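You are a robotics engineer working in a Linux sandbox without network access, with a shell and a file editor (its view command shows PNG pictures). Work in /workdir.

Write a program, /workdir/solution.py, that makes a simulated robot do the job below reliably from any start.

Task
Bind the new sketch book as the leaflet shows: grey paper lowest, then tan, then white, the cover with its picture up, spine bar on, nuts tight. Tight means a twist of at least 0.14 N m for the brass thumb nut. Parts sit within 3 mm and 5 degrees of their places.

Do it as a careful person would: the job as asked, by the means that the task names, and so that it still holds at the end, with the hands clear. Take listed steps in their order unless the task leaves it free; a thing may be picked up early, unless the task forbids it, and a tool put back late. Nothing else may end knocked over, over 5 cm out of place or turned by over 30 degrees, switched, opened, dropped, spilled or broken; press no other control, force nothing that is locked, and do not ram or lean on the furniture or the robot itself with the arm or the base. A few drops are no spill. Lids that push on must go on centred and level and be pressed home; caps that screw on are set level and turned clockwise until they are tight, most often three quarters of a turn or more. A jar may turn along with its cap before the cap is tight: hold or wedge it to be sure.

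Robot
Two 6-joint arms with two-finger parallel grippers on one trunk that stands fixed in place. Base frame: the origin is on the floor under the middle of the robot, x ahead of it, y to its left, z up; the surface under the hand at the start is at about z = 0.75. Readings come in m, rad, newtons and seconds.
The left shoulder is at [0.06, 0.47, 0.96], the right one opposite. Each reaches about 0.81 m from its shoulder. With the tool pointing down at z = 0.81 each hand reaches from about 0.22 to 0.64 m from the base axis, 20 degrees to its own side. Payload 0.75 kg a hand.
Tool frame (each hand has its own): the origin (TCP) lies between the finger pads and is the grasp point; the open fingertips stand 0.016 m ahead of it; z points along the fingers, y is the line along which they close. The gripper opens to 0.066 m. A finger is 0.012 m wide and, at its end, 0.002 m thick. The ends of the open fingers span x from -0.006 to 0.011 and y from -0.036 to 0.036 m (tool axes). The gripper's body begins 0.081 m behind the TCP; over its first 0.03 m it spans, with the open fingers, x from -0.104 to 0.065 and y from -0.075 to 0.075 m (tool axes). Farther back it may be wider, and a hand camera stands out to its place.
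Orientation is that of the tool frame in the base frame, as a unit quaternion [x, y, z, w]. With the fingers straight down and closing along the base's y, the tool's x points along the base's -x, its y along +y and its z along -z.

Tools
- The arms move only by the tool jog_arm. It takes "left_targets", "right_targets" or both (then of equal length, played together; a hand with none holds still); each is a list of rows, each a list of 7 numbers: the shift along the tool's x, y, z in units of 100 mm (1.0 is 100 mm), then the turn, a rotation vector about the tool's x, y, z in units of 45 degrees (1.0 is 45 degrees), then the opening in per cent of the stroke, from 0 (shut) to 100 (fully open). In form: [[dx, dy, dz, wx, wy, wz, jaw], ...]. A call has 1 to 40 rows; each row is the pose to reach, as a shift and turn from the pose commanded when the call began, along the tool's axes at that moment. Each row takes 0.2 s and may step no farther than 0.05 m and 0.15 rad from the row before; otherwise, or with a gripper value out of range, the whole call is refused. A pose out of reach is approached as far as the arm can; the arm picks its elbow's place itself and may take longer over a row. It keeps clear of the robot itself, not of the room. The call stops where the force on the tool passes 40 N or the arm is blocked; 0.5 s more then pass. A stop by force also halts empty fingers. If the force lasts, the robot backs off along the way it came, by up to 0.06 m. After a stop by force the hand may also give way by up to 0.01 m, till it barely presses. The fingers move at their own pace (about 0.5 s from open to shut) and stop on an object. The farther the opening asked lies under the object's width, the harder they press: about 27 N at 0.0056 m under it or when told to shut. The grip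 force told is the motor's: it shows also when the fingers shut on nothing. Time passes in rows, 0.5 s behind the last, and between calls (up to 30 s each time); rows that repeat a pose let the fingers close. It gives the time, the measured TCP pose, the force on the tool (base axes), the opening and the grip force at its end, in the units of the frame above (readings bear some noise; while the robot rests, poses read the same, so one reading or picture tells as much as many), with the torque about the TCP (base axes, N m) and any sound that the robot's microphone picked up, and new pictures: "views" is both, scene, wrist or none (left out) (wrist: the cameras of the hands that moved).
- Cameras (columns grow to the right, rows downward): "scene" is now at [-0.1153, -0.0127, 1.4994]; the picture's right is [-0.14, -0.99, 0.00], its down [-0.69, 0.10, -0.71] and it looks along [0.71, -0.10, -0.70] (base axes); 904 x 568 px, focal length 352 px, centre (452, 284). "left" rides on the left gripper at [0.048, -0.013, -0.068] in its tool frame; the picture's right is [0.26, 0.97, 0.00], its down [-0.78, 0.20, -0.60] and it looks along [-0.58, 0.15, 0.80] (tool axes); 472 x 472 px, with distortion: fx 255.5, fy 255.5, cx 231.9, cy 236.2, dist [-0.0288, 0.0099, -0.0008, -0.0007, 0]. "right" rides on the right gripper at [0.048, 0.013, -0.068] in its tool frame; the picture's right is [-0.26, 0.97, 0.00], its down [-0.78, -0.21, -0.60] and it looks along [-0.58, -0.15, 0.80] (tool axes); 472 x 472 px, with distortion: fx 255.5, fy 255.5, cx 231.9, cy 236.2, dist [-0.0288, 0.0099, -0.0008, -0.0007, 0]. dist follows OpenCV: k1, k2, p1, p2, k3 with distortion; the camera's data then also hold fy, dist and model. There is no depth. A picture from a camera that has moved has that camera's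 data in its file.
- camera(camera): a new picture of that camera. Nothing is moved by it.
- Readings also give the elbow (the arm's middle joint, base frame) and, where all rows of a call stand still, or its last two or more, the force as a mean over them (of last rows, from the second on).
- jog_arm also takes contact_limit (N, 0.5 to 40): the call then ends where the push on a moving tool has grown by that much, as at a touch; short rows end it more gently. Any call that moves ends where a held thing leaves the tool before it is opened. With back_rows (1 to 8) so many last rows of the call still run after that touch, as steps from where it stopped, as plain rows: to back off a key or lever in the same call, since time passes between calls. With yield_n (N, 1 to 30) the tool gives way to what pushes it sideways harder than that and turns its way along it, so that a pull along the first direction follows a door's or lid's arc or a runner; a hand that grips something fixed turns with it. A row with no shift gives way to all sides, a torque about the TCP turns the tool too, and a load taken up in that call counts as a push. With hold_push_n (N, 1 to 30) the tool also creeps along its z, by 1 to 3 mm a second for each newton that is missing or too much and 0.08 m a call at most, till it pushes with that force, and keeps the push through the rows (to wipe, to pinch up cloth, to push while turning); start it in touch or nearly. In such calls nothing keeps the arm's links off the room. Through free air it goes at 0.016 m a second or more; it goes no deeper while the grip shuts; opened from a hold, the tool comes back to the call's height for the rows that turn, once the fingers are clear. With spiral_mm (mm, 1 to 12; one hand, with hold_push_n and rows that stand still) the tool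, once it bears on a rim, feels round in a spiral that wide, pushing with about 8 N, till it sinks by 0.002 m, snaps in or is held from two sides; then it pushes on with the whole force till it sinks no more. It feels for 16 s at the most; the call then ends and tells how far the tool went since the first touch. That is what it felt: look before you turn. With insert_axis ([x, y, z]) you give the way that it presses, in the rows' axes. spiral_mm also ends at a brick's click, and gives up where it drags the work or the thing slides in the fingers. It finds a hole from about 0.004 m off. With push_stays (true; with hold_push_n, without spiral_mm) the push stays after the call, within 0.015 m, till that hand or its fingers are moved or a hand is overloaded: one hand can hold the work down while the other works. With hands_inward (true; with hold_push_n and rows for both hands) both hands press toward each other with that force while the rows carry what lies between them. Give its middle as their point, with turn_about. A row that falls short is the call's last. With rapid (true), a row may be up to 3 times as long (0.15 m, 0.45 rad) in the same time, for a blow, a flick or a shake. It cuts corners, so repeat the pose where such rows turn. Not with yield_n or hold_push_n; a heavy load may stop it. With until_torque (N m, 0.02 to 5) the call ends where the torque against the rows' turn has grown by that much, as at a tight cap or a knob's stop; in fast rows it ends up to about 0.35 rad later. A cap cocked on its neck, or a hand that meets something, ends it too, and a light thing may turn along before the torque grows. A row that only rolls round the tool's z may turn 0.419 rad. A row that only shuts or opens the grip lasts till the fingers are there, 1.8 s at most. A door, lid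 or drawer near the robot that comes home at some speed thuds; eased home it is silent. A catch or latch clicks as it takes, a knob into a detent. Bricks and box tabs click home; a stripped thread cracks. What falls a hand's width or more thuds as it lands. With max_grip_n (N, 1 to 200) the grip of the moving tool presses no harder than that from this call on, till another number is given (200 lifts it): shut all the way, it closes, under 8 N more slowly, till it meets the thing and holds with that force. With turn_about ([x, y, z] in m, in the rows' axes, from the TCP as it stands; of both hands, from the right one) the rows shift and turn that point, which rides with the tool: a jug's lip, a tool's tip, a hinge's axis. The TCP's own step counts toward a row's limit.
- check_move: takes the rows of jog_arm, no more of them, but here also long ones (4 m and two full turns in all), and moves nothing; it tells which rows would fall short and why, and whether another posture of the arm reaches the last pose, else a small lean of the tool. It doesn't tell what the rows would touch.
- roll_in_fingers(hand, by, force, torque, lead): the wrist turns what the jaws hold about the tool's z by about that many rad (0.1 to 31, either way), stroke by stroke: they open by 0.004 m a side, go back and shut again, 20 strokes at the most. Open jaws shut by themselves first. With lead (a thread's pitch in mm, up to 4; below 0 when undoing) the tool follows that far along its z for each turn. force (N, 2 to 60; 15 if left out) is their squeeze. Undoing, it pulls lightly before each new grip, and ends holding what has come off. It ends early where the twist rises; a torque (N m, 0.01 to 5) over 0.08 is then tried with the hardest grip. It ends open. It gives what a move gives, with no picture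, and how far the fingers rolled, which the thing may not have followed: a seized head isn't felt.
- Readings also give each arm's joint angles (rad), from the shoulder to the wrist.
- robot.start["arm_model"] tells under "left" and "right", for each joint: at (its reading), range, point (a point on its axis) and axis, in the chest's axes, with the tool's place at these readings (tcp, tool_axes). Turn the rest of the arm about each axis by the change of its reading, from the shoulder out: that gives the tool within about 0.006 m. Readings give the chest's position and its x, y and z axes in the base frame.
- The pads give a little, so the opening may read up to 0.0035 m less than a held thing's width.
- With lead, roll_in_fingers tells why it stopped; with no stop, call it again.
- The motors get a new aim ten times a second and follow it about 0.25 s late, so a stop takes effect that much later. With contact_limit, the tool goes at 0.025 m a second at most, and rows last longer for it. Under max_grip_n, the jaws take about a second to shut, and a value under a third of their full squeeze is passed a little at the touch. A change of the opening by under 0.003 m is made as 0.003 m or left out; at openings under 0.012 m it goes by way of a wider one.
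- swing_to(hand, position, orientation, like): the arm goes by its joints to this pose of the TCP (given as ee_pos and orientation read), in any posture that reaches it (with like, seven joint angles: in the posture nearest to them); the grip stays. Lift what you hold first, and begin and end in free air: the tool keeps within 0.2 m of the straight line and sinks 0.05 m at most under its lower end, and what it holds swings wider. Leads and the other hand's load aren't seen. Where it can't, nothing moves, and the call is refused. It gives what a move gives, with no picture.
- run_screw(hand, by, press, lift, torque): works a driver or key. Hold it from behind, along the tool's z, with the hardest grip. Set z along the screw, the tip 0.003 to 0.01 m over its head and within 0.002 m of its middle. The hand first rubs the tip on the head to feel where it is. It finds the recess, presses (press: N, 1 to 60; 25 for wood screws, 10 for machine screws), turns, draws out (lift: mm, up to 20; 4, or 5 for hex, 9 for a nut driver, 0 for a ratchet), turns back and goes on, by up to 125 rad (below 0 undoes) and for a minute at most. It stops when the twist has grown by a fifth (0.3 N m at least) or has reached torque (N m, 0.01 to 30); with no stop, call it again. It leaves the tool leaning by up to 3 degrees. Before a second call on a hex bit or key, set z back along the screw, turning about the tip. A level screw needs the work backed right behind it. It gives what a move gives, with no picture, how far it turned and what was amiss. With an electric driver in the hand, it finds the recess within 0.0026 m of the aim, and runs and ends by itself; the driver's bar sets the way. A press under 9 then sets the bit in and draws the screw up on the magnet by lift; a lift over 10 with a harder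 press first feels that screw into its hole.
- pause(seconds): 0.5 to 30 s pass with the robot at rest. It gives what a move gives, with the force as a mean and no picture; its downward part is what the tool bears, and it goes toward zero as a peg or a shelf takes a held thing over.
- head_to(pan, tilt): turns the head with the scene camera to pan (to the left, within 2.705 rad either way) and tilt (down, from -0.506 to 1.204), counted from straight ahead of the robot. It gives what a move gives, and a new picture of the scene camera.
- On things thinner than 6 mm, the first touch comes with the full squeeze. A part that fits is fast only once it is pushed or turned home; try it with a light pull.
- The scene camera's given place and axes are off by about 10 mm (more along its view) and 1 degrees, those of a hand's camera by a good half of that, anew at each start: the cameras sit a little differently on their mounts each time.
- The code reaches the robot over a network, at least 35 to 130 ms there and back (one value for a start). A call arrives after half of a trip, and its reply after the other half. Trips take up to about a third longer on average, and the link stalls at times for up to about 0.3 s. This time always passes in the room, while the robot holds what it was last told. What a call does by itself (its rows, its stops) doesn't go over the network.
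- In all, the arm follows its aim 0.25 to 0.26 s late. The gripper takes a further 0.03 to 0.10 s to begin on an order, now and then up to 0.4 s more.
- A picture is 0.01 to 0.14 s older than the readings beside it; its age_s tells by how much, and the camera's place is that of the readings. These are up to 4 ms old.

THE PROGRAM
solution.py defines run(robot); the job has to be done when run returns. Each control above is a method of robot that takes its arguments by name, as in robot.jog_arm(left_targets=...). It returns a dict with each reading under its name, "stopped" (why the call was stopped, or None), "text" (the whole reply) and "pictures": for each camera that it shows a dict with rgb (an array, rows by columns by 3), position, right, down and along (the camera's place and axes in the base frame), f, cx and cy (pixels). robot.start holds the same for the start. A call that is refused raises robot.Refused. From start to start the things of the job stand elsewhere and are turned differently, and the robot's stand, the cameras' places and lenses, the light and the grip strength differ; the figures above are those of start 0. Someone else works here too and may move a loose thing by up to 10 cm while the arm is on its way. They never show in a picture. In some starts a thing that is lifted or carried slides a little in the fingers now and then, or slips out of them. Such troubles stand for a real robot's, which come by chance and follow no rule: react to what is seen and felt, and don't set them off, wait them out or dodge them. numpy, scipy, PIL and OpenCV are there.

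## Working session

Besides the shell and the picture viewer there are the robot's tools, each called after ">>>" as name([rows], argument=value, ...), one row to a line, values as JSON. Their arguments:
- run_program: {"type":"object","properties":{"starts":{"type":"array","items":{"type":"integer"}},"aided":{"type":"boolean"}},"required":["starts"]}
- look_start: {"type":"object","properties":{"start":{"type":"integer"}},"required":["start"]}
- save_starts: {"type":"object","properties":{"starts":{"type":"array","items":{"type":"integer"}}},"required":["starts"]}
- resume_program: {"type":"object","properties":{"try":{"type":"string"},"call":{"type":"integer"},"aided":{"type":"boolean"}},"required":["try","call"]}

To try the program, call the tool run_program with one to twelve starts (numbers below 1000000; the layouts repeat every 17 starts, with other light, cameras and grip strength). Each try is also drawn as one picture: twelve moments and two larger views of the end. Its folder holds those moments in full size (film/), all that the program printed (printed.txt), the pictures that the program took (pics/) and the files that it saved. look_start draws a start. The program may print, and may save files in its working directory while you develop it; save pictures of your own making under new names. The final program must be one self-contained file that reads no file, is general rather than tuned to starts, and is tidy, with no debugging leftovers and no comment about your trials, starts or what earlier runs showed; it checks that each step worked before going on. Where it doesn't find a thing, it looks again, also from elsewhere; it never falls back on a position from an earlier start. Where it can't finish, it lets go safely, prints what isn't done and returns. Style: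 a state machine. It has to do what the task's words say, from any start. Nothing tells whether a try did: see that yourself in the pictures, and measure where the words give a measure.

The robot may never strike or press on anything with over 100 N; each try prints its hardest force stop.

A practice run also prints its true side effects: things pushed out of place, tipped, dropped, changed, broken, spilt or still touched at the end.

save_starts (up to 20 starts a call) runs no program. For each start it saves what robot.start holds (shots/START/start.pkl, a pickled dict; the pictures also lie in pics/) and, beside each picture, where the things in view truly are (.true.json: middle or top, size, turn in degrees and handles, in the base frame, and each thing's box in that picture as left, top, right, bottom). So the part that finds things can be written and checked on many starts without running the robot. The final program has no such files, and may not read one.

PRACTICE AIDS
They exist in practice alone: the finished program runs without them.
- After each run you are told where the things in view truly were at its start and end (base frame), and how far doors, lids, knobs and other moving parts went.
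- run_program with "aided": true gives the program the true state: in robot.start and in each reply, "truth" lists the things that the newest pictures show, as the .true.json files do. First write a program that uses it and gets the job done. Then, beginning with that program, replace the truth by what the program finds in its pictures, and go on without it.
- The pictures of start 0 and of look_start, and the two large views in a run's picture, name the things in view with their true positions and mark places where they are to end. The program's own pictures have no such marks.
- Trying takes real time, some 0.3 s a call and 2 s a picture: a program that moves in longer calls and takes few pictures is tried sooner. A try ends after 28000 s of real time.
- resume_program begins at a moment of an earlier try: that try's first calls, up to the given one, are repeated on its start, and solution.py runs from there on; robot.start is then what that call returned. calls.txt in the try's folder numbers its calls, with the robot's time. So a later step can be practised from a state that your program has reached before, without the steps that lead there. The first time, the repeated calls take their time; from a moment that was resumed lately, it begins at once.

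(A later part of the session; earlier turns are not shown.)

```bash
cd /workdir && wc -l src/*.py && cat src/h_job.py
```

```text
   93 src/a_geo.py
  290 src/c_vision.py
  124 src/d_model.py
  371 src/e_hand.py
  154 src/f_search.py
  116 src/g_bench.py
  671 src/h_job.py
 1819 total
# ------------------------------------------------------------------ the job

TABLE_HEIGHT = 0.75
TRAVEL_X, TRAVEL_Z = 0.08, 0.11
HEAD_POSES = ((0.0, 0.9), (-0.15, 0.8), (0.15, 1.0))
WATCH = shifted(0.005, 0.085, 0.14) @ turned(Z, -90) @ turned(Y, -15) @ DOWN       # the left hand over the posts
SIDE_VIEW = shifted(0, 0.15, 0.085) @ turned(Z, -90) @ turned(Y, -20) @ DOWN
LOOKOUTS = ((-0.13, 0.20, 0.22, 0), (0, 0.22, 0.22, 0), (-0.02, 0.11, 0.15, -40), (-0.08, 0.36, 0.22, 0),
            (-0.12, 0.06, 0.22, -60), (0.08, 0.32, 0.20, -20), (0.06, 0.10, 0.17, -70), (-0.05, 0.30, 0.25, 90))
CLEARINGS = ((-0.09, 0.24), (-0.08, 0.17), (-0.02, 0.255), (0.06, 0.24))
THREAD_TILT = 10                  # of a plate on the posts, which keeps the gripper's body off the board
LIFT = 0.265                      # takes a plate over its neighbours even if it has slid down in the fingers
NUT_OPENING, STROKE_OPENING, BAR_OPENING = 0.034, 0.030, 0.042
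NUT_WIDTH, THREAD_PITCH, GRIP_Z, HOVER = 0.0198, 0.0009, 0.0588, 0.022
BOOK_PLAY = 0.0025                # how far the book may slide out of its jig before it is drawn back
SWEEP = 2.7                       # of the wrist to either side in a stroke, in rad
TIGHT_TWIST, FULL_TWIST = 0.17, 0.25     # readings, which include some 0.03 N m of the wrist's friction
MOST_STATES, MOST_TROUBLES, MOST_STROKES = 400, 25, 12


class Job(Bench):
    """The state machine. Each state is a method that returns the next one, or raises Trouble."""

    def __init__(self, robot):
        super().__init__()
        self.link = Link(robot)
        self.left, self.right = Hand(self.link, "left"), Hand(self.link, "right")
        self.surveyed = False
        self.held = None           # the tool's pose in the frame of what it holds
        self.loose = None          # the pose of the thing that is to be picked up
        self.strokes = Counter()   # post -> hard strokes made on its nut
        self.troubles = 0

    @property
    def carrier(self):
        """The hand whose turn it is."""
        return self.right if self.part in PLATES else self.left

    @property
    def change(self):
        """From -1 to 1 and different after each trouble, so that no try is repeated exactly."""
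        return math.sin(2 * self.troubles)

    def run(self):
        state = self.find_board
        for count in itertools.count():
            say('==', state.__name__); save_state(self, state.__name__)
            try:
                state = state()
            except Trouble as trouble:
                print(f"{state.__name__}: {trouble}")
                say('TROUBLE', trouble)
                self.troubles += 1
                state = self.recover
            if state is None or debug_stop(state):
                return
            if count > MOST_STATES or self.troubles > MOST_TROUBLES:
                state = self.give_up

    # ---- the left hand's ways

    def travel(self, T, opening=0):
        """Takes the left hand to T. It turns and changes its opening where it is clear of the book and the leaflet."""
        hand = self.left
        up, over = (shifted(z=max(0, TRAVEL_Z - U[2, 3])) @ U for U in (hand.tool, T))
        start, end = (shifted(min(0, TRAVEL_X - U[0, 3])) @ U for U in (up, over))
        if norm(start - hand.tool) > 0.01:
            hand.withdraw(up, start, step=0.025)
        hand.opening = opening
        hand.swing(end)
        if norm(end - T) > 0:
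            hand.move(over, T, step=0.025)

    def lookouts(self):
        """Pictures of the board from one place after another."""
        for x, y, z, way in LOOKOUTS:
            self.travel(self.left.within_reach(shifted(x, y, z) @ turned(Z, way) @ DOWN), STROKE)
            yield self.bearings(self.left, 2000)

    def choose(self, options, width, but=None, onward=()):
        """The cheapest of (cost, pose) options at which the left hand has room, also on its way there and on; or None."""
        hand, obstacles = self.left, self.obstacles(but)
        for _, wanted in sorted(options, key=lambda option: option[0]):
            if hand.stretch(wanted) < REACH:
                T = self.off_ground(wanted, width)
                way = (T, T @ shifted(z=-0.035), shifted(z=0.035) @ T, *(shift @ T for shift in onward))
                if norm(T - wanted) < 0.006 and all(hand.fits(U, obstacles, width) for U in way):
                    return T
        return None

    # ---- states: getting to know the place

    def find_board(self):
        for hand, side in ((self.left, 1), (self.right, -1)):
            hand.start_afresh()
            hand.opening = STROKE
            up = shifted(z=max(0, 1.06 - hand.tool[2, 3])) @ hand.tool
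            hand.move(up, shifted(0.32, 0.58 * side, 1.06) @ DOWN)
        pan, tilt = HEAD_POSES[self.troubles % len(HEAD_POSES)]
        self.link.call("head_to", pan=pan, tilt=tilt)
        view = self.link.view("scene")
        guess = shifted(0.475, 0, TABLE_HEIGHT - TABLE_Z)
        fit = find(view, BOARD + [BACK_COVER], placed(guess, SURROUNDINGS), guess, spread([0.05, 0.07, 0.01], [1, 1, 4]), 8000, 3)
        if fit.share < 0.45:
            raise Trouble("the board with the jig isn't found")
        eye = view.pose[:3, 3]
        middle = eye + rot(np.cross(fit.place[:3, 2], Z)) @ (fit.place[:3, 3] - eye)
        for hand in (self.left, self.right):
            hand.board = level(pose(middle, fit.place[:3, :3]), TABLE_HEIGHT - TABLE_Z)
            if not hand.learn_seat(hand.look(), [block((-2, 2), (-2, 2), (-0.1, TABLE_Z), TABLE.colour)]):
                raise Trouble(f"the {hand.side} camera doesn't see its fingers")
        return self.survey

    def survey(self):
        """Lets each hand learn its errors from several pictures of the board."""
        self.rack = {part.name: part.in_rack(y) for part, y in zip(PLATES, SLOTS_Y)}
        rounds = {self.right: (shifted(-0.14, -0.14, 0.28) @ turned(Y, -15),
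                               shifted(-0.12, -0.12, 0.28) @ turned(Z, 50) @ turned(Y, -10)),
                  self.left: (shifted(-0.13, 0.20, 0.22), shifted(0, 0.22, 0.22), shifted(-0.02, 0.11, 0.15) @ turned(Z, -40))}
        for hand, poses in rounds.items():
            seen = 0
            for T in poses:
                hand.move(hand.within_reach(T @ DOWN))
                seen += self.bearings(hand, 4000).placed
            if seen < 2:
                raise Trouble(f"the {hand.side} camera doesn't find the board")
        return self.study_rack

    def study_rack(self):
        hand = self.right
        for x, y, z in ((-0.14, -0.27, 0.28), (-0.17, -0.29, 0.25), (-0.17, -0.24, 0.25)):
            hand.move(hand.within_reach(shifted(x, y, z) @ DOWN))
            rack = read_rack(self.bearings(hand, 4000), BOARD + SURROUNDINGS)
            if rack:
                self.rack, self.surveyed = rack, True
                self.travel(WATCH, STROKE)
                self.left.settle(WATCH, 0.003)
                self.bearings(self.left)
                return self.take_plate
        raise Trouble("the papers and the cover aren't told apart in the rack")

    # ---- states: the papers and the cover

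    def grasp_plate(self, place):
        hand, part = self.right, self.part
        hand.move(place @ part.hold, step=0.015)
        hand.settle(place @ part.hold, 0.002)
        hand.grip(0)
        say('width', hand.width, self.link.now['right_finger_force'])
        if not hand.holds(part.size[2]):
            raise Trouble(f"the {part.name} isn't between the fingers")
        self.held = inv(place) @ hand.tool

    def take_plate(self):
        """Lifts the next plate out of the rack."""
        hand, part = self.right, self.part
        before = self.rack[part.name] @ part.hold @ shifted(z=-0.05)
        above = hand.solve(shifted(z=0.10) @ before, WRIST_UP)
        if above is None:
            raise Trouble(f"the {part.name} is out of reach")
        hand.opening = 0.030
        hand.go([above])
        hand.move(before)
        hand.settle(before, 0.003)
        view = self.bearings(hand, 2000, landmarks=self.rack_solids())
        for play, samples in ((RACK_PLAY, 600), (spread([0.015, 0.003, 0.004], [2, 2, 2]), 5000)):
            fit = find(view, [part.solid], self.scenery(but=part), self.rack[part.name], play, samples)
            if fit.share > 0.6:
                break
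        say('in rack', tw(inv(self.rack[part.name]) @ fit.place), round(fit.share, 2))
        if fit.share < 0.4:
            raise Trouble(f"the {part.name} isn't seen in the rack")
        self.grasp_plate(fit.place)
        hand.move(shifted(z=0.04) @ fit.place @ part.hold, step=0.01)
        hand.move(shifted(z=LIFT) @ fit.place @ part.hold, step=0.025)
        return self.carry_plate

    def retake_plate(self):
        """Takes a plate again that hangs on the tip of a post, with its near edge in the air."""
        hand = self.right
        before = self.loose @ self.part.hold @ shifted(z=-0.045)
        hand.opening = 0.015
        hand.move(shifted(z=0.05) @ before, before)
        hand.settle(before, 0.0015)
        self.grasp_plate(self.loose)
        return self.thread_part

    def watch_part(self, wide=False):
        """The pose of the held plate or bar as the left hand's camera sees it. It may have slid in the fingers."""
        hand, part = self.carrier, self.part
        if not hand.holds(part.size[1 if part is BAR else 2]):
            raise Trouble(f"the {part.name} has left the fingers")
        guess, fingers = hand.tool @ inv(self.held), placed(hand.tool, Finger.pair(hand.width))
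        view = self.bearings(self.left, 600 * (hand is self.left), fingers + [part.solid.at(guess)])
        guess, fingers = hand.tool @ inv(self.held), placed(hand.tool, Finger.pair(hand.width))
        search = functools.partial(find, view, [part.solid], self.scenery(but=part) + fingers)
        fit = Fit(guess) if wide else search(guess, spread(0.002, 1))
        for slide, turn, samples in ((0.012, 8, 12000), (0.03, 12, 30000)):
            if fit.share < 0.6:
                rough = search(guess, adjoint(self.held) @ spread([slide, 0.003, slide], [2.5, turn, 2.5]), samples)
                hole_by_hole = [search(rough.place @ shifted(x), spread(0.003, 1.5)) for x in POST_X]
                fit = max(fit, rough, *hole_by_hole, key=lambda fit: fit.share * fit.count)
                say('in hand', tw(inv(guess) @ fit.place), round(fit.share, 2), ((inv(fit.place) @ hand.tool)[:3, 3] * 1000).round(1))
        if fit.share < 0.5:
            raise Trouble(f"the {part.name} isn't seen in the hand")
        self.held = inv(fit.place) @ hand.tool
        return fit.place

    def carry_plate(self):
        self.rack.pop(self.part.name, None)
        self.find_book(self.bearings(self.left))
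        self.right.move(shifted(-0.01, -0.12, LIFT) @ turned(X, -70) @ self.held,
                        shifted(0, 0, 0.11) @ turned(X, -40) @ self.held, step=0.025)
        return self.bring_plate

    def bring_plate(self):
        self.watch_part(wide=True)
        self.right.move(self.book @ shifted(0, 0.05, 0.085) @ turned(X, -15) @ self.held, step=0.015)
        return self.thread_part

    def thread_part(self):
        """Steers the three holes onto the posts. Where the part stays on their tips, it tries a little to the side."""
        hand, aside, stalls = self.carrier, np.zeros(3), 0
        tilt, aim = turned(X, 0 if self.part is BAR else -THREAD_TILT), 0.005
        for _ in range(40):
            holes = apply(inv(self.book) @ self.watch_part(), np.outer(POST_X, X)) - [[x, POST_Y, TIP_Z] for x in POST_X]
            high = holes[:, 2].max()
            say('holes', (holes * 1000).round(1).tolist(), 'aim', round(aim * 1000, 1), 'aside', (aside * 1000).round(1), self.link.now[hand.side + '_wrist_force'])
            if high < -0.005:
                return self.release_bar if self.part is BAR else self.release_plate
            if aim < -0.003 and high > -0.002:
                stalls += 1
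                aside = rot(Z * 2.4 * stalls) @ X * 0.0008 * math.sqrt(stalls // 2)
            miss = norm((holes - aside)[:, :2], axis=1).max()
            if miss < 0.0015 or high < -0.002:
                aim = max(high - 0.005, -0.008)
            else:
                aim = 0.004 if miss > 0.003 else min(max(high, 0.001), 0.003)
            hand.move(self.on_post(0, TIP_Z + aim) @ pose(aside) @ tilt @ self.held, step=0.01)
        raise Trouble(f"the {self.part.name} doesn't go onto the posts")

    def release_plate(self):
        """Opens as far as the lower finger stays off the stack, and draws the fingers out sideways.

        The cover lies so high that it would tip off a post that way, so the fingers leave it over its free end.
        """
        hand = self.right
        over = (hand.tool @ shifted(z=0.016))[:2, 3] + np.array(COVER.size[:2]) / 2
        hand.grip(np.clip(2 * (hand.tool[2, 3] - self.stack_z - 0.5 * over[0]), 0.018, STROKE), rows=4)
        self.held = None
        out = (shifted(y=-over[1] - 0.025) if self.part is COVER else shifted(x=-over[0] - 0.018)) @ hand.tool
        hand.move(out, step=0.008)
        hand.withdraw(shifted(-0.01, 0, 0.05) @ out, shifted(-0.01, 0, 0.22) @ out @ turned(Z, -45), step=0.035)
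        return self.check_part

    def check_part(self):
        """Looks whether the part lies flat in its place."""
        part = self.part
        for T in (WATCH, SIDE_VIEW, shifted(-0.03, 0, 0.04) @ WATCH):
            if norm(to_twist(inv(self.left.tool) @ T)) > 0.02:
                self.travel(T, STROKE)
            lying = [part.solid.at(self.on_post(0, self.stack_z))]
            view = self.bearings(self.left, 600 * (part is BAR), lying)
            self.find_posts(view, lying)
            seat = self.on_post(0, self.stack_z)
            fit = find(view, [part.solid], self.scenery(), seat, spread([0.001, 0.002, 0.004], [2, 2, 1]))
            miss = inv(seat) @ fit.place
            say('seated', tw(miss), round(fit.share, 2))
            if fit.share > 0.6 and norm(miss[:2, 3]) < 0.003 and abs(miss[2, 3]) < 0.0025 and lean(miss) < 2:
                break
            if fit.share > 0.7 and part in PLATES and (miss @ part.hold)[2, 3] > 0.014:
                self.loose = fit.place
                return self.retake_plate
        else:
            raise Trouble(f"the {part.name} doesn't lie in its place")
        fit = find(view, [part.solid], self.scenery(), seat, spread([0.0007, 0.0007, 0], [0, 0, 0.7]), 0)
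        if part is COVER and not shows_picture(view, fit.place):
            print("The cover's picture isn't up.")
            return self.give_up
        self.stack.append(part.solid.at(inv(self.book) @ fit.place))
        return self.take_plate if self.part in PLATES else self.find_bar if self.part else self.find_nuts
< truncated lines 291-401 >
...] if 10 < tilt < 170 else [(outwards + turn, tilt) for turn in range(-170, 171, 10)]
        for (way, tilt), pitch in itertools.product(ways, range(-40, 39, 2)):
            cost = 0.03 * abs((way - outwards - 60 * self.change + 180) % 360 - 180)
            if abs(tilt) < 10:
                cost += abs(pitch - wanted) + 10 * (pitch > wanted + 0.5)
            else:
                cost += 2 * max(0, abs(pitch - tilt) - 39) + 0.1 * max(abs(pitch), abs(pitch - tilt)) + 3 * (pitch < -20)
            yield cost, pose(head) @ turned(Z, way) @ turned(Y, pitch) @ DOWN @ shifted(-0.003, 0, -0.012)

    def take_nut(self):
        hand = self.left
        grasp = self.choose(self.nut_grasps(), NUT_OPENING, self.loose[:3, 3])
        if grasp is None:
            return self.draw_nut
        self.travel(grasp @ shifted(z=-0.03), NUT_OPENING)
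        hold = inv(self.loose) @ grasp
        for back in (0.008, 0):
            fit = find_nut(self.bearings(hand, 1000), self.scenery(), self.loose, samples=300)
            say('nut', tw(inv(self.loose) @ fit.place), round(fit.share, 2), 'hand', tw(inv(hold) @ inv(fit.place) @ hand.tool))
            if fit.share < 0.45:
                raise Trouble("the nut isn't where it was seen")
            self.loose = fit.place
            hand.move(self.loose @ hold @ shifted(z=-back), step=0.012)
        hand.settle(self.loose @ hold, 0.0013, 5)
        hand.grip(0)
        say('width', hand.width)
        if not hand.holds(NUT_WIDTH):
            raise Trouble("the nut isn't between the fingers")
        fit = find_nut(self.bearings(hand, 600), self.scenery(), self.loose, samples=300)
        self.held = inv(fit.place) @ hand.tool
        say('in hand', tw(inv(hold) @ self.held), (inv(self.held)[:3, 3] * 1000).round(1), round(fit.share, 2), 'pitch', round(lean(hand.tool @ DOWN)))
        del self.spots[0]
        return self.carry_nut if lean(self.loose) < 10 else self.right_nut

    def draw_nut(self):
        """Draws a nut out of a corner where it can't be grasped, with the shut fingertips on its top."""
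        hand, middle = self.left, self.loose[:3, 3]
        ring = np.array([rot(Z * degrees * DEG) @ X for degrees in range(0, 360, 10)])

        def cost(way):
            swept = np.vstack([middle + s * way + r * ring for s, r in ((0.25, 0.009), (0.5, 0.011), (0.75, 0.015), (1, 0.02))])
            blocked = np.mean(ground(self.obstacles(middle), swept[:, :2]) > middle[2])
            return 2 * blocked + hand.stretch(pose(middle + way) @ DOWN)

        way = min(0.05 * ring, key=cost)
        top = pose(middle - 0.03 * way + Z * (0.009 if 10 < lean(self.loose) < 170 else 0.006)) @ turned(Z, hand.outwards(middle))
        options = ((pitch + 0.2 * abs(turn) + 0.02 * abs(roll),
                    top @ turned(Z, turn) @ turned(Y, -pitch) @ turned(Z, roll) @ DOWN @ shifted(-0.0043, 0, -0.016))
                   for pitch in range(0, 51, 5) for turn in range(-60, 61, 10) for roll in range(-160, 181, 20))
        T = self.choose(options, 0, middle, [pose(s * way) for s in (0.3, 0.6, 1)])
        if T is None:
            raise Trouble("the hand has no room to take a nut")
        self.travel(T @ shifted(z=-0.03), 0)
        self.bearings(hand, 1000)
        hand.move(shifted(z=0.004) @ T, step=0.01)
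        hand.settle(shifted(z=0.004) @ T, 0.0015)
        pressed = shifted(z=-0.003) @ T
        hand.move(pressed, pose(way) @ pressed, step=0.004)
        hand.withdraw(hand.tool @ shifted(z=-0.03))
        return self.find_nuts

    def right_nut(self):
        """Sets the nut down in the open, as nearly upright as the wrist can turn it."""
        hand, options = self.left, []
        for (x, y), turn, pitch in itertools.product(CLEARINGS, range(-150, 151, 30), range(-40, 39, 2)):
            spot = np.array([x, y, 0])
            T = pose(spot) @ turned(Z, hand.outwards(spot) + turn) @ turned(Y, pitch) @ DOWN @ shifted(z=-0.012)
            nut = T @ inv(self.held)
            lowest = min(solid.at(nut).lowest() for solid in NUT)
            crowded = any(norm(p[:2] - spot[:2]) < 0.06 for p in self.spots)
            cost = lean(nut) + 0.03 * abs(turn) + 2 * CLEARINGS.index((x, y)) + 100 * crowded
            options.append((cost, shifted(z=0.0005 - lowest) @ T))
        T = self.choose(options, NUT_OPENING)
        if T is None:
            raise Trouble("the hand has no room to set a nut down")
        self.travel(shifted(z=0.025) @ T)
        self.bearings(hand, 1000, placed(hand.tool @ inv(self.held), NUT))
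        if not hand.holds(NUT_WIDTH):
            raise Trouble("the nut has left the fingers")
        hand.move(shifted(z=0.005) @ T, step=0.01)
        hand.settle(T, 0.0015, 5)
        self.spots.insert(0, (hand.tool @ inv(self.held))[:3, 3])
        say('set down', tw(hand.tool @ inv(self.held)), 'lean', lean(hand.tool @ inv(self.held)))
        hand.grip(NUT_OPENING)
        self.held = None
        hand.withdraw(hand.tool @ shifted(z=-0.03), step=0.012)
        return self.study_nut

    def carry_nut(self):
        hand = self.left
        hold = turned(Z, -heading(self.held @ DOWN)) @ self.held
        for x, turn in itertools.product(sorted(self.free_posts, reverse=True), (0, 150)):
            above = self.on_post(x, ON_TIP_Z + HOVER)
            way = turned(Z, hand.outwards(above[:3, 3]) + turn - heading(self.book))
            T = above @ way @ hold
            if hand.stretch(T) < REACH + 0.004 and hand.solve(T) is not None:
                self.post, self.held = x, way @ hold
                self.travel(T)
                return self.seat_nut
        return self.right_nut

    def watch_held_nut(self):
        """A picture and the held nut's pose in it. It may have slid in the fingers."""
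        hand = self.left
        if not hand.holds(NUT_WIDTH):
            raise Trouble("the nut has left the fingers")
        view = self.bearings(hand, 400, placed(hand.tool @ inv(self.held), NUT))
        guess = hand.tool @ inv(self.held)
        fit = find(view, NUT, self.scenery(), guess, spread([0.0015, 0.0015, 0.001], 0), 300, 3)
        say('   slid', tw(inv(guess) @ fit.place), round(fit.share, 2))
        if fit.share < 0.55:
            sigma = adjoint(self.held) @ spread([0.003, 0.0005, 0.003], [2, 12, 0])
            wide = find(view, NUT, self.scenery(), guess, sigma, 3000, 3)
            say('   slid wide', tw(inv(guess) @ wide.place), round(wide.share, 2))
            fit = wide if wide.share > fit.share + 0.15 else fit
        if fit.share < 0.4:
            raise Trouble("the nut isn't seen in the fingers")
        self.held = inv(fit.place) @ hand.tool
        return view, fit.place

    def seat_nut(self):
        """Steers the nut onto the tip of its post."""
        hand, aim, presses = self.left, 0.008, 0
        view, nut = self.watch_held_nut()
        self.find_posts(view, placed(nut, NUT))
        for _ in range(12):
            hand.move(self.on_post(self.post, ON_TIP_Z + aim) @ self.held, step=0.008)
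            miss = (inv(self.on_post(self.post, ON_TIP_Z)) @ self.watch_held_nut()[1])[:3, 3]
            say('nut-post', (miss * 1000).round(1), 'aim', aim * 1000, self.link.now['left_wrist_force'])
            presses += aim < 0
            if aim < 0 and miss[2] < 0.0009 + 0.0003 * presses and norm(miss[:2]) < 0.0017 + 0.0003 * presses:
                self.heights[self.post], self.held = ON_TIP_Z, None
                self.leave_nut()
                return self.turn_nut
            aim = -0.002 if norm(miss[:2]) < (0.004 if miss[2] < 0.003 else 0.0015) else 0.008
        raise Trouble("the nut doesn't go onto its post")

    # ---- states: screwing a nut down

    def leave_nut(self):
        self.left.grip(STROKE_OPENING, 2)
        self.left.withdraw(self.left.tool @ shifted(z=self.left.tool[2, 3] - 0.086), step=0.012)

    def watch_screwed_nut(self):
        """Measures where the book lies. Returns the pose of the nut on its post."""
        hand, height = self.left, self.heights[self.post]
        view, nut = hand.look(), placed(self.on_post(self.post, height), NUT)
        hand.learn_place(view, BOARD, SURROUNDINGS + self.movable() + nut, 400)
        self.find_book(view, nut, play=0)
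        seen = nut_on_post(view, self.scenery(), self.on_post(self.post, height), 0.0015)
        if seen is None:
            raise Trouble("the nut isn't seen on its post")
        sight = seen[:3, 3] - view.pose[:3, 3]
        say('nut on post', ((seen[:3, 3] + sight * (height - seen[2, 3]) / sight[2]) * 1000).round(1), 0)
        return pose(sight * (height - seen[2, 3]) / sight[2]) @ seen

    def grip_nut(self, roll, squeeze, inside):
        """Turns the open hand back to a roll and takes the nut again, so far inside the pads."""
        hand, height = self.left, self.heights[self.post]
        T = self.over_nut(self.on_post(self.post, height), 0.070)
        if lean(inv(T) @ hand.tool) > 2 or norm((T - hand.tool)[:3, 3]) > 0.01:
            hand.swing(T)
        hand.roll(roll - hand.angles[5])
        T = self.over_nut(self.watch_screwed_nut(), max(GRIP_Z, height - 0.003))
        hand.lower(shifted(y=0.0007) @ T @ turned(Z, heading(inv(T) @ hand.tool)) @ shifted(-inside), 0.0015)
        report(self, 'low')
        hand.grip(NUT_WIDTH - squeeze, 2)
        if not hand.holds(NUT_WIDTH, 0.002):
            raise Trouble("the nut on the post isn't between the fingers")
        if self.book[1, 3] < -BOOK_PLAY:
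            hand.move(shifted(y=-self.book[1, 3]) @ hand.tool, step=0.005)
            self.book[1, 3] = 0
        hand.hold_height()
        report(self, 'shut')

    def turn_nut(self):
        """One long stroke with a light grip."""
        hand = self.left
        self.grip_nut(-SWEEP, 0.003, 0.001)
        start = hand.angles[5]
        hand.roll(2 * SWEEP, 0.3)
        sunk = (hand.angles[5] - start) / (2 * math.pi) * THREAD_PITCH
        self.heights[self.post] = max(SEATED_Z, self.heights[self.post] - sunk)
        report(self, 'turned %.2f firm 0 height %.1f' % (hand.angles[5] - start, self.heights[self.post] * 1000))
        self.leave_nut()
        return self.turn_nut if self.heights[self.post] > SEATED_Z else self.tighten_nut

    def tighten_nut(self):
        """Turns the nut on in small steps with the hardest grip, until the twist is full or the stroke is over."""
        hand, twists = self.left, [0]
        self.grip_nut(-0.9, 0.0073, 0.003)
        self.strokes[self.post] += 1
        while hand.holds(NUT_WIDTH, 0.002) and twists[-1] < FULL_TWIST and hand.angles[5] < 0.9 and len(twists) < 30:
            hand.roll(np.clip((FULL_TWIST + 0.03 - twists[-1]) / 2, 0.04, 0.1))
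            twists.append(hand.twist)
        report(self, 'turned %.2f firm %d height %.1f' % (hand.angles[5] + 0.9, max(twists) > 0.21, self.heights[self.post] * 1000))
        say('   twists', np.round(twists, 2).tolist())
        self.leave_nut()
        self.firm[self.post] += max(twists) > max(TIGHT_TWIST, 0.22 - 0.01 * self.strokes[self.post])
        return self.check_posts

    def check_posts(self):
        """Looks from the side which posts bear a nut and how far down it is, and picks what to do next.

        Once all nuts are on, each is tightened again, since its neighbours may have relieved it.
        """
        hand, self.post = self.left, None
        self.travel(shifted(0.015 * self.change) @ SIDE_VIEW, STROKE)
        view = self.bearings(hand, 1500)
        self.find_book(view)
        self.heights = {}
        for x in POST_X:
            nut = nut_on_post(view, self.scenery(), self.on_post(x, (SEATED_Z + ON_TIP_Z) / 2), 0.0007)
            if nut is not None and (not self.firm[x] or nut[2, 3] > SEATED_Z + 0.0008 + 0.0002 * self.strokes[x]):
                self.heights[x], self.firm[x] = max(nut[2, 3], SEATED_Z), 0
            elif self.firm[x]:
                self.heights[x] = SEATED_Z
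        say('on posts', self.heights, dict(self.firm), dict(self.strokes))
        due = [x for x in self.heights if self.firm[x] < (1 if self.free_posts else 2)]
        if not due and not self.free_posts and self.book[1, 3] < -BOOK_PLAY and self.firm[0] < 4:
            due = [0]
        if not due:
            return self.find_nuts if self.free_posts else self.finish
        self.post = min(due, key=lambda x: (self.firm[x], -x))
        if self.strokes[self.post] >= MOST_STROKES:
            return self.give_up
        self.travel(self.over_nut(self.on_post(self.post, self.heights[self.post]), 0.070), STROKE_OPENING)
        return self.tighten_nut if self.firm[self.post] else self.turn_nut

    # ---- states: the end, and mishaps

    def finish(self):
        self.travel(shifted(-0.1, 0.25, 0.25) @ DOWN, STROKE)
        print("The sketch book is bound.")

    def recover(self):
        """Takes the work up again after a trouble, by what the hand holds and what is left to do."""
        if not self.surveyed:
            return self.find_board
        hand, part = self.carrier, self.part
        hand.doubt_board(0.002)
        if self.held is not None and hand.holds(part.size[1 if part is BAR else 2] if part else NUT_WIDTH):
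            if part is None and norm((hand.tool @ inv(self.held) - self.on_post(self.post or 0, ON_TIP_Z))[:3, 3]) > 0.004:
                return self.right_nut
            if part:
                hand.withdraw(shifted(z=0.03) @ hand.tool, step=0.01)
                return self.carry_bar if part is BAR else self.bring_plate
        self.let_go(hand)
        if part is None:
            return self.check_posts
        if part is BAR:
            return self.find_bar
        return self.take_plate if part.name in self.rack else self.give_up

    def let_go(self, hand):
        """Opens the hand where it is and draws it back."""
        self.held = None
        hand.grip(max(hand.opening, min(STROKE, hand.width + 0.012)))
        hand.withdraw(hand.tool @ shifted(z=-0.05), step=0.015)

    def give_up(self):
        """Lowers what is held onto what lies under it, lets go and tells what isn't done."""
        hand = self.carrier
        try:
            if self.held is not None:
                solids = placed(hand.tool @ inv(self.held), [self.part.solid] if self.part else NUT)
                points = np.vstack([solid.outline(-Z)[0] for solid in solids] + [apply(hand.tool, hand_skin(hand.width))])
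                gap = (points[:, 2] - np.maximum(ground(self.scenery(), points[:, :2]), TABLE_Z)).min()
                hand.move(shifted(z=min(0, 0.001 - gap)) @ hand.tool, step=0.01)
            if self.surveyed:
                self.let_go(hand)
                hand.withdraw(shifted(z=0.08) @ hand.tool)
        except Trouble as trouble:
            print(f"give_up: {trouble}")
        missing = [f"the {part.name} isn't on" for part in PARTS[len(self.stack) - 1:]]
        print("Not done: " + ", ".join(missing + [f"{sum(not self.firm[x] for x in POST_X)} of the nuts aren't tight."]))


def run(robot):
    Job(robot).run()
```

```bash
cd /workdir && cat src/g_bench.py
```

```text
# ------------------------------------------------------------------ the work

SEATED_Z, ON_TIP_Z = 0.059, 0.0643     # of a nut's middle, when it is right down and when it is just set on


class Bench:
    """What is known of the work: where things are, and how far the book has got."""

    def __init__(self):
        self.book = np.eye(4)      # the back cover's pose
        self.rack = {}             # plates that stand in the rack: name -> pose
        self.stack = [BACK_COVER]  # the book's parts so far, lowest first, in the book's frame
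        self.spots = []            # where loose nuts were last seen
        self.heights = {}          # posts that bear a nut: x -> the nut's height
        self.firm = Counter()      # post -> strokes in which its nut has taken the full twist
        self.post = None           # the post that is being worked on

    @property
    def part(self):
        """The flat part that comes next; None when all are on."""
        return (*PARTS, None)[len(self.stack) - 1]

    @property
    def stack_z(self):
        return BACK_Z + sum(part.size[2] for part in PARTS[:len(self.stack) - 1])

    @property
    def free_posts(self):
        return [x for x in POST_X if x not in self.heights]

    def on_post(self, x, height):
        return self.book @ shifted(x, POST_Y, height)

    # ---- solids in the book's frame

    def tips(self):
        return posts(max(self.stack_z, TIP_Z - 0.012), TIP_Z - 0.0005, self.free_posts)

    def picture(self):
        """The cover's picture, once the cover lies on the book."""
        return [PICTURE.at(cover.place @ inv(COVER.solid.place)) for cover in self.stack[len(PLATES):len(PLATES) + 1]]

    def nuts(self):
        """The nuts on the posts that aren't being worked on."""
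        return [solid.at(shifted(x, POST_Y, z)) for x, z in self.heights.items() if x != self.post for solid in NUT]

    def surface(self):
        """What shows of the book from above and can't swivel on the posts unseen."""
        return self.stack[-1:] + self.tips() + (self.picture() if self.part else self.nuts())

    # ---- solids in the board's frame

    def rack_solids(self, but=None):
        return [part.solid.at(self.rack[part.name]) for part in PLATES if part.name in self.rack and part is not but]

    def movable(self, but=None):
        book = self.stack + self.picture() + posts(BACK_Z, TIP_Z - 0.001) + self.nuts()
        return placed(self.book, book) + self.rack_solids(but)

    def scenery(self, but=None):
        return BOARD + SURROUNDINGS + self.movable(but)

    def obstacles(self, but=None):
        """The scenery with the loose nuts, but for the one at a place."""
        others = [p for p in self.spots if but is None or norm(p[:2] - but[:2]) > 0.015]
        return self.scenery() + [Solid(pose(p), (0.022, 0.022, 0.022), BRASS, True) for p in others]

    def off_ground(self, T, width, gap=0.002):
        """The tool's pose T, raised as far as the fingertips need to stay off what is under them."""
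        tips = apply(T, np.vstack([finger.corners[:2] for w in (width, min(width, 0.02)) for finger in Finger.pair(w)]))
        return shifted(z=max(0, (ground(self.scenery(), tips[:, :2]) + gap - tips[:, 2]).max())) @ T

    def hidden(self, spot, eye):
        """The share of a nut at a spot that the scenery hides from an eye."""
        rays = spot + 0.009 * np.array([X, -X, Y, -Y]) - 0.002 * Z - eye
        return np.mean(cast(placed(pose(-eye), self.scenery()), rays, Z)[0] < 1)

    # ---- measuring; `extra` are further solids in the picture

    def bearings(self, hand, samples=600, extra=(), landmarks=()):
        """A picture from a hand, which also corrects the hand's idea of where it is."""
        view = hand.look()
        view.placed = hand.learn_place(view, BOARD + placed(self.book, self.surface()) + list(landmarks),
                                       SURROUNDINGS + self.movable() + list(extra), samples)
        say('   not placed') if not view.placed else None
        return view

    def loose_nuts(self, view):
        """Where a picture shows nuts that aren't on the posts."""
        taken = np.array([self.on_post(x, 0)[:2, 3] for x in POST_X])
        return [p for p in spot_nuts(view, self.scenery()) if norm(taken - p[:2], axis=1).min() > 0.011]

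    def find_book(self, view, extra=(), play=1.0):
        """Measures the book's pose by its top and its posts. But for some play, the jig lets it slide along y only."""
        others = BOARD + SURROUNDINGS + self.rack_solids() + placed(self.book, self.stack[:-1]) + list(extra)
        fits = []
        for doubt, samples in ((0.002, 600), (0.015, 3000)):
            sigma = adjoint(shifted(0, POST_Y)) @ spread([0.001 * play, doubt, 0], [0, 0, 0.5 * play])
            fits.append(find(view, self.surface(), others, self.book, sigma, samples))
            if fits[-1].share > 0.6:
                break
        fit = max(fits, key=lambda fit: fit.merit)
        if fit.share > 0.3:
            self.book = fit.place
        say('book', tw(self.book), round(fit.share, 2))

    def find_posts(self, view, extra=()):
        """Refines the book's pose by the tips of its posts."""
        others = BOARD + SURROUNDINGS + placed(self.book, self.stack) + list(extra)
        sigma = adjoint(shifted(0, POST_Y)) @ spread([0.0007, 0.001, 0], [0, 0, 0.4])
        fit = find(view, self.tips(), others, self.book, sigma, 300, 3)
        if fit.share > 0.4:
            self.book = fit.place
        say('posts', tw(self.book), round(fit.share, 2))
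```

```bash
cd /workdir && sed -n 286,405p src/h_job.py
```

```text
        self.right.go([np.r_[0.2, self.right.angles[1:]]])
        for view in self.lookouts():
            self.spots, self.loose = self.loose_nuts(view), spot_bar(view, self.scenery())
            if self.loose is not None:
                return self.take_bar
        raise Trouble("the spine bar isn't found")

    def take_bar(self):
        hand, options = self.left, []
        for end, pitch in itertools.product((0, 180), range(-35, 30, 5)):
            hold = turned(Y, pitch) @ DOWN @ shifted(-0.004, 0, -0.014)
            if hand.stretch(self.on_post(0, TIP_Z + 0.02) @ hold) < REACH:
                bar = self.loose @ turned(Z, end)
                options.append((abs(pitch + 10 + 10 * self.change) + abs(heading(bar)), bar @ hold))
        grasp = self.choose(options, BAR_OPENING)
        if grasp is None:
            raise Trouble("the hand has no room to take the spine bar")
        bar = self.loose @ turned(Z, 180 * ((inv(self.loose) @ grasp)[0, 0] > 0))
        hold = inv(bar) @ grasp
        self.travel(grasp @ shifted(z=-0.035), BAR_OPENING)
        for back in (0.012, 0):
            view = self.bearings(hand, 1500, [BAR.solid.at(bar)])
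            fit = find(view, [BAR.solid], self.scenery(), bar, spread([0.002, 0.002, 0.001], 1))
            say('bar', tw(bar), tw(fit.place), round(fit.share, 2))
            if fit.share < 0.55:
                raise Trouble("the spine bar isn't where it was seen")
            bar = fit.place
            hand.move(bar @ hold @ shifted(z=-back), step=0.015)
        hand.settle(bar @ hold, 0.0015)
        hand.grip(0)
        say('width', hand.width)
        if not hand.holds(BAR.size[1]):
            raise Trouble("the spine bar isn't between the fingers")
        self.held = inv(bar) @ hand.tool
        return self.carry_bar

    def carry_bar(self):
        self.travel(self.on_post(0, TIP_Z + 0.015) @ self.held)
        self.watch_part(wide=True)
        return self.thread_part

    def release_bar(self):
        hand = self.left
        hand.move(self.on_post(0, self.stack_z + 0.004) @ self.held, step=0.005)
        hand.grip(BAR_OPENING)
        self.held = None
        hand.withdraw(hand.tool @ shifted(z=-0.05))
        return self.check_part

    # ---- states: fetching a nut

    def find_nuts(self):
        self.spots = []
        for count, view in enumerate(self.lookouts()):
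            self.spots += [p for p in self.loose_nuts(view) if all(norm(p - q) > 0.02 for q in self.spots)]
            if len(self.spots) >= len(self.free_posts) and count >= self.troubles % 4:
                break
        say('spots', np.round(self.spots, 3).tolist())
        if not self.spots:
            raise Trouble("no loose nut is found")
        self.spots.sort(key=lambda p: self.left.stretch(pose(p) @ DOWN))
        self.spots.insert(0, self.spots.pop(self.troubles % len(self.spots)))
        return self.study_nut

    def nut_views(self, spot, turn_wanted, earlier):
        """Poses for a close picture of a nut, cheapest where it is in plain sight from a new side."""
        for turn, height, pitch in itertools.product(range(-120, 121, 15), (0.05, 0.07, 0.09), range(0, -41, -10)):
            T = pose(spot) @ turned(Z, self.left.outwards(spot) + turn) @ turned(Y, pitch) @ DOWN @ shifted(0.035, 0, -height)
            eye = (T @ self.left.mount)[:3, 3]
            if self.left.stretch(T) < REACH and all(norm(np.cross(unit(eye - spot), unit(other - spot))) > 0.3 for other in earlier):
                yield abs(turn - turn_wanted) + 1000 * height + 0.5 * abs(pitch) + 800 * self.hidden(spot, eye), T

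    def study_nut(self):
        """Looks at the first loose nut from two sides to see how it lies."""
        hand, sights = self.left, []
        for side in (-1, 1):
            spot, earlier = self.spots[0], [view.pose[:3, 3] for view, _ in sights]
            T = self.choose(self.nut_views(spot, 55 * side + 30 * self.change, earlier), STROKE, spot)
            if T is None:
                raise Trouble("the hand has no room to look at a nut")
            self.travel(T, STROKE)
            view = self.bearings(hand, 1500)
            self.spots[0] = min(self.loose_nuts(view), key=lambda p: norm(p - spot), default=spot + 1)
            if norm(self.spots[0] - spot) > 0.025:
                raise Trouble("a nut isn't where it was seen")
            sights.append((view, self.spots[0]))
        self.loose = resting_nut(sights, self.scenery())
        if self.loose is None:
            raise Trouble("it isn't plain how a nut lies")
        return self.take_nut

    def over_nut(self, nut, tips):
        """The left tool's pose round a nut with its tips at a height, leaning as far as the arm's reach needs."""
        head = apply(nut, [0, 0, 0.002])
        for pitch in range(30):
            T = (pose(head) @ turned(Z, self.left.outwards(head)) @ turned(Y, -pitch) @ DOWN
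                 @ shifted(z=head[2] - tips - 0.016 - 0.0001 * pitch))
            if self.left.stretch(T) < REACH:
                break
        return T

    def nut_grasps(self):
        """Grasps of the nut, cheapest where it needs the least turning before it can go on the farthest free post."""
        wanted = -lean(self.over_nut(self.on_post(max(self.free_posts), ON_TIP_Z + HOVER), ON_TIP_Z + HOVER) @ DOWN)
        tilt, head = lean(self.loose), apply(self.loose, [0, 0, 0.002])
        outwards, top = self.left.outwards(head), math.atan2(self.loose[1, 2], self.loose[0, 2]) / DEG
        ways = [(top, tilt), (top + 180, -tilt)] if 10 < tilt < 170 else [(outwards + turn, tilt) for turn in range(-170, 171, 10)]
        for (way, tilt), pitch in itertools.product(ways, range(-40, 39, 2)):
            cost = 0.03 * abs((way - outwards - 60 * self.change + 180) % 360 - 180)
            if abs(tilt) < 10:
                cost += abs(pitch - wanted) + 10 * (pitch > wanted + 0.5)
            else:
                cost += 2 * max(0, abs(pitch - tilt) - 39) + 0.1 * max(abs(pitch), abs(pitch - tilt)) + 3 * (pitch < -20)
            yield cost, pose(head) @ turned(Z, way) @ turned(Y, pitch) @ DOWN @ shifted(-0.003, 0, -0.012)

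    def take_nut(self):
        hand = self.left
        grasp = self.choose(self.nut_grasps(), NUT_OPENING, self.loose[:3, 3])
        if grasp is None:
            return self.draw_nut
```

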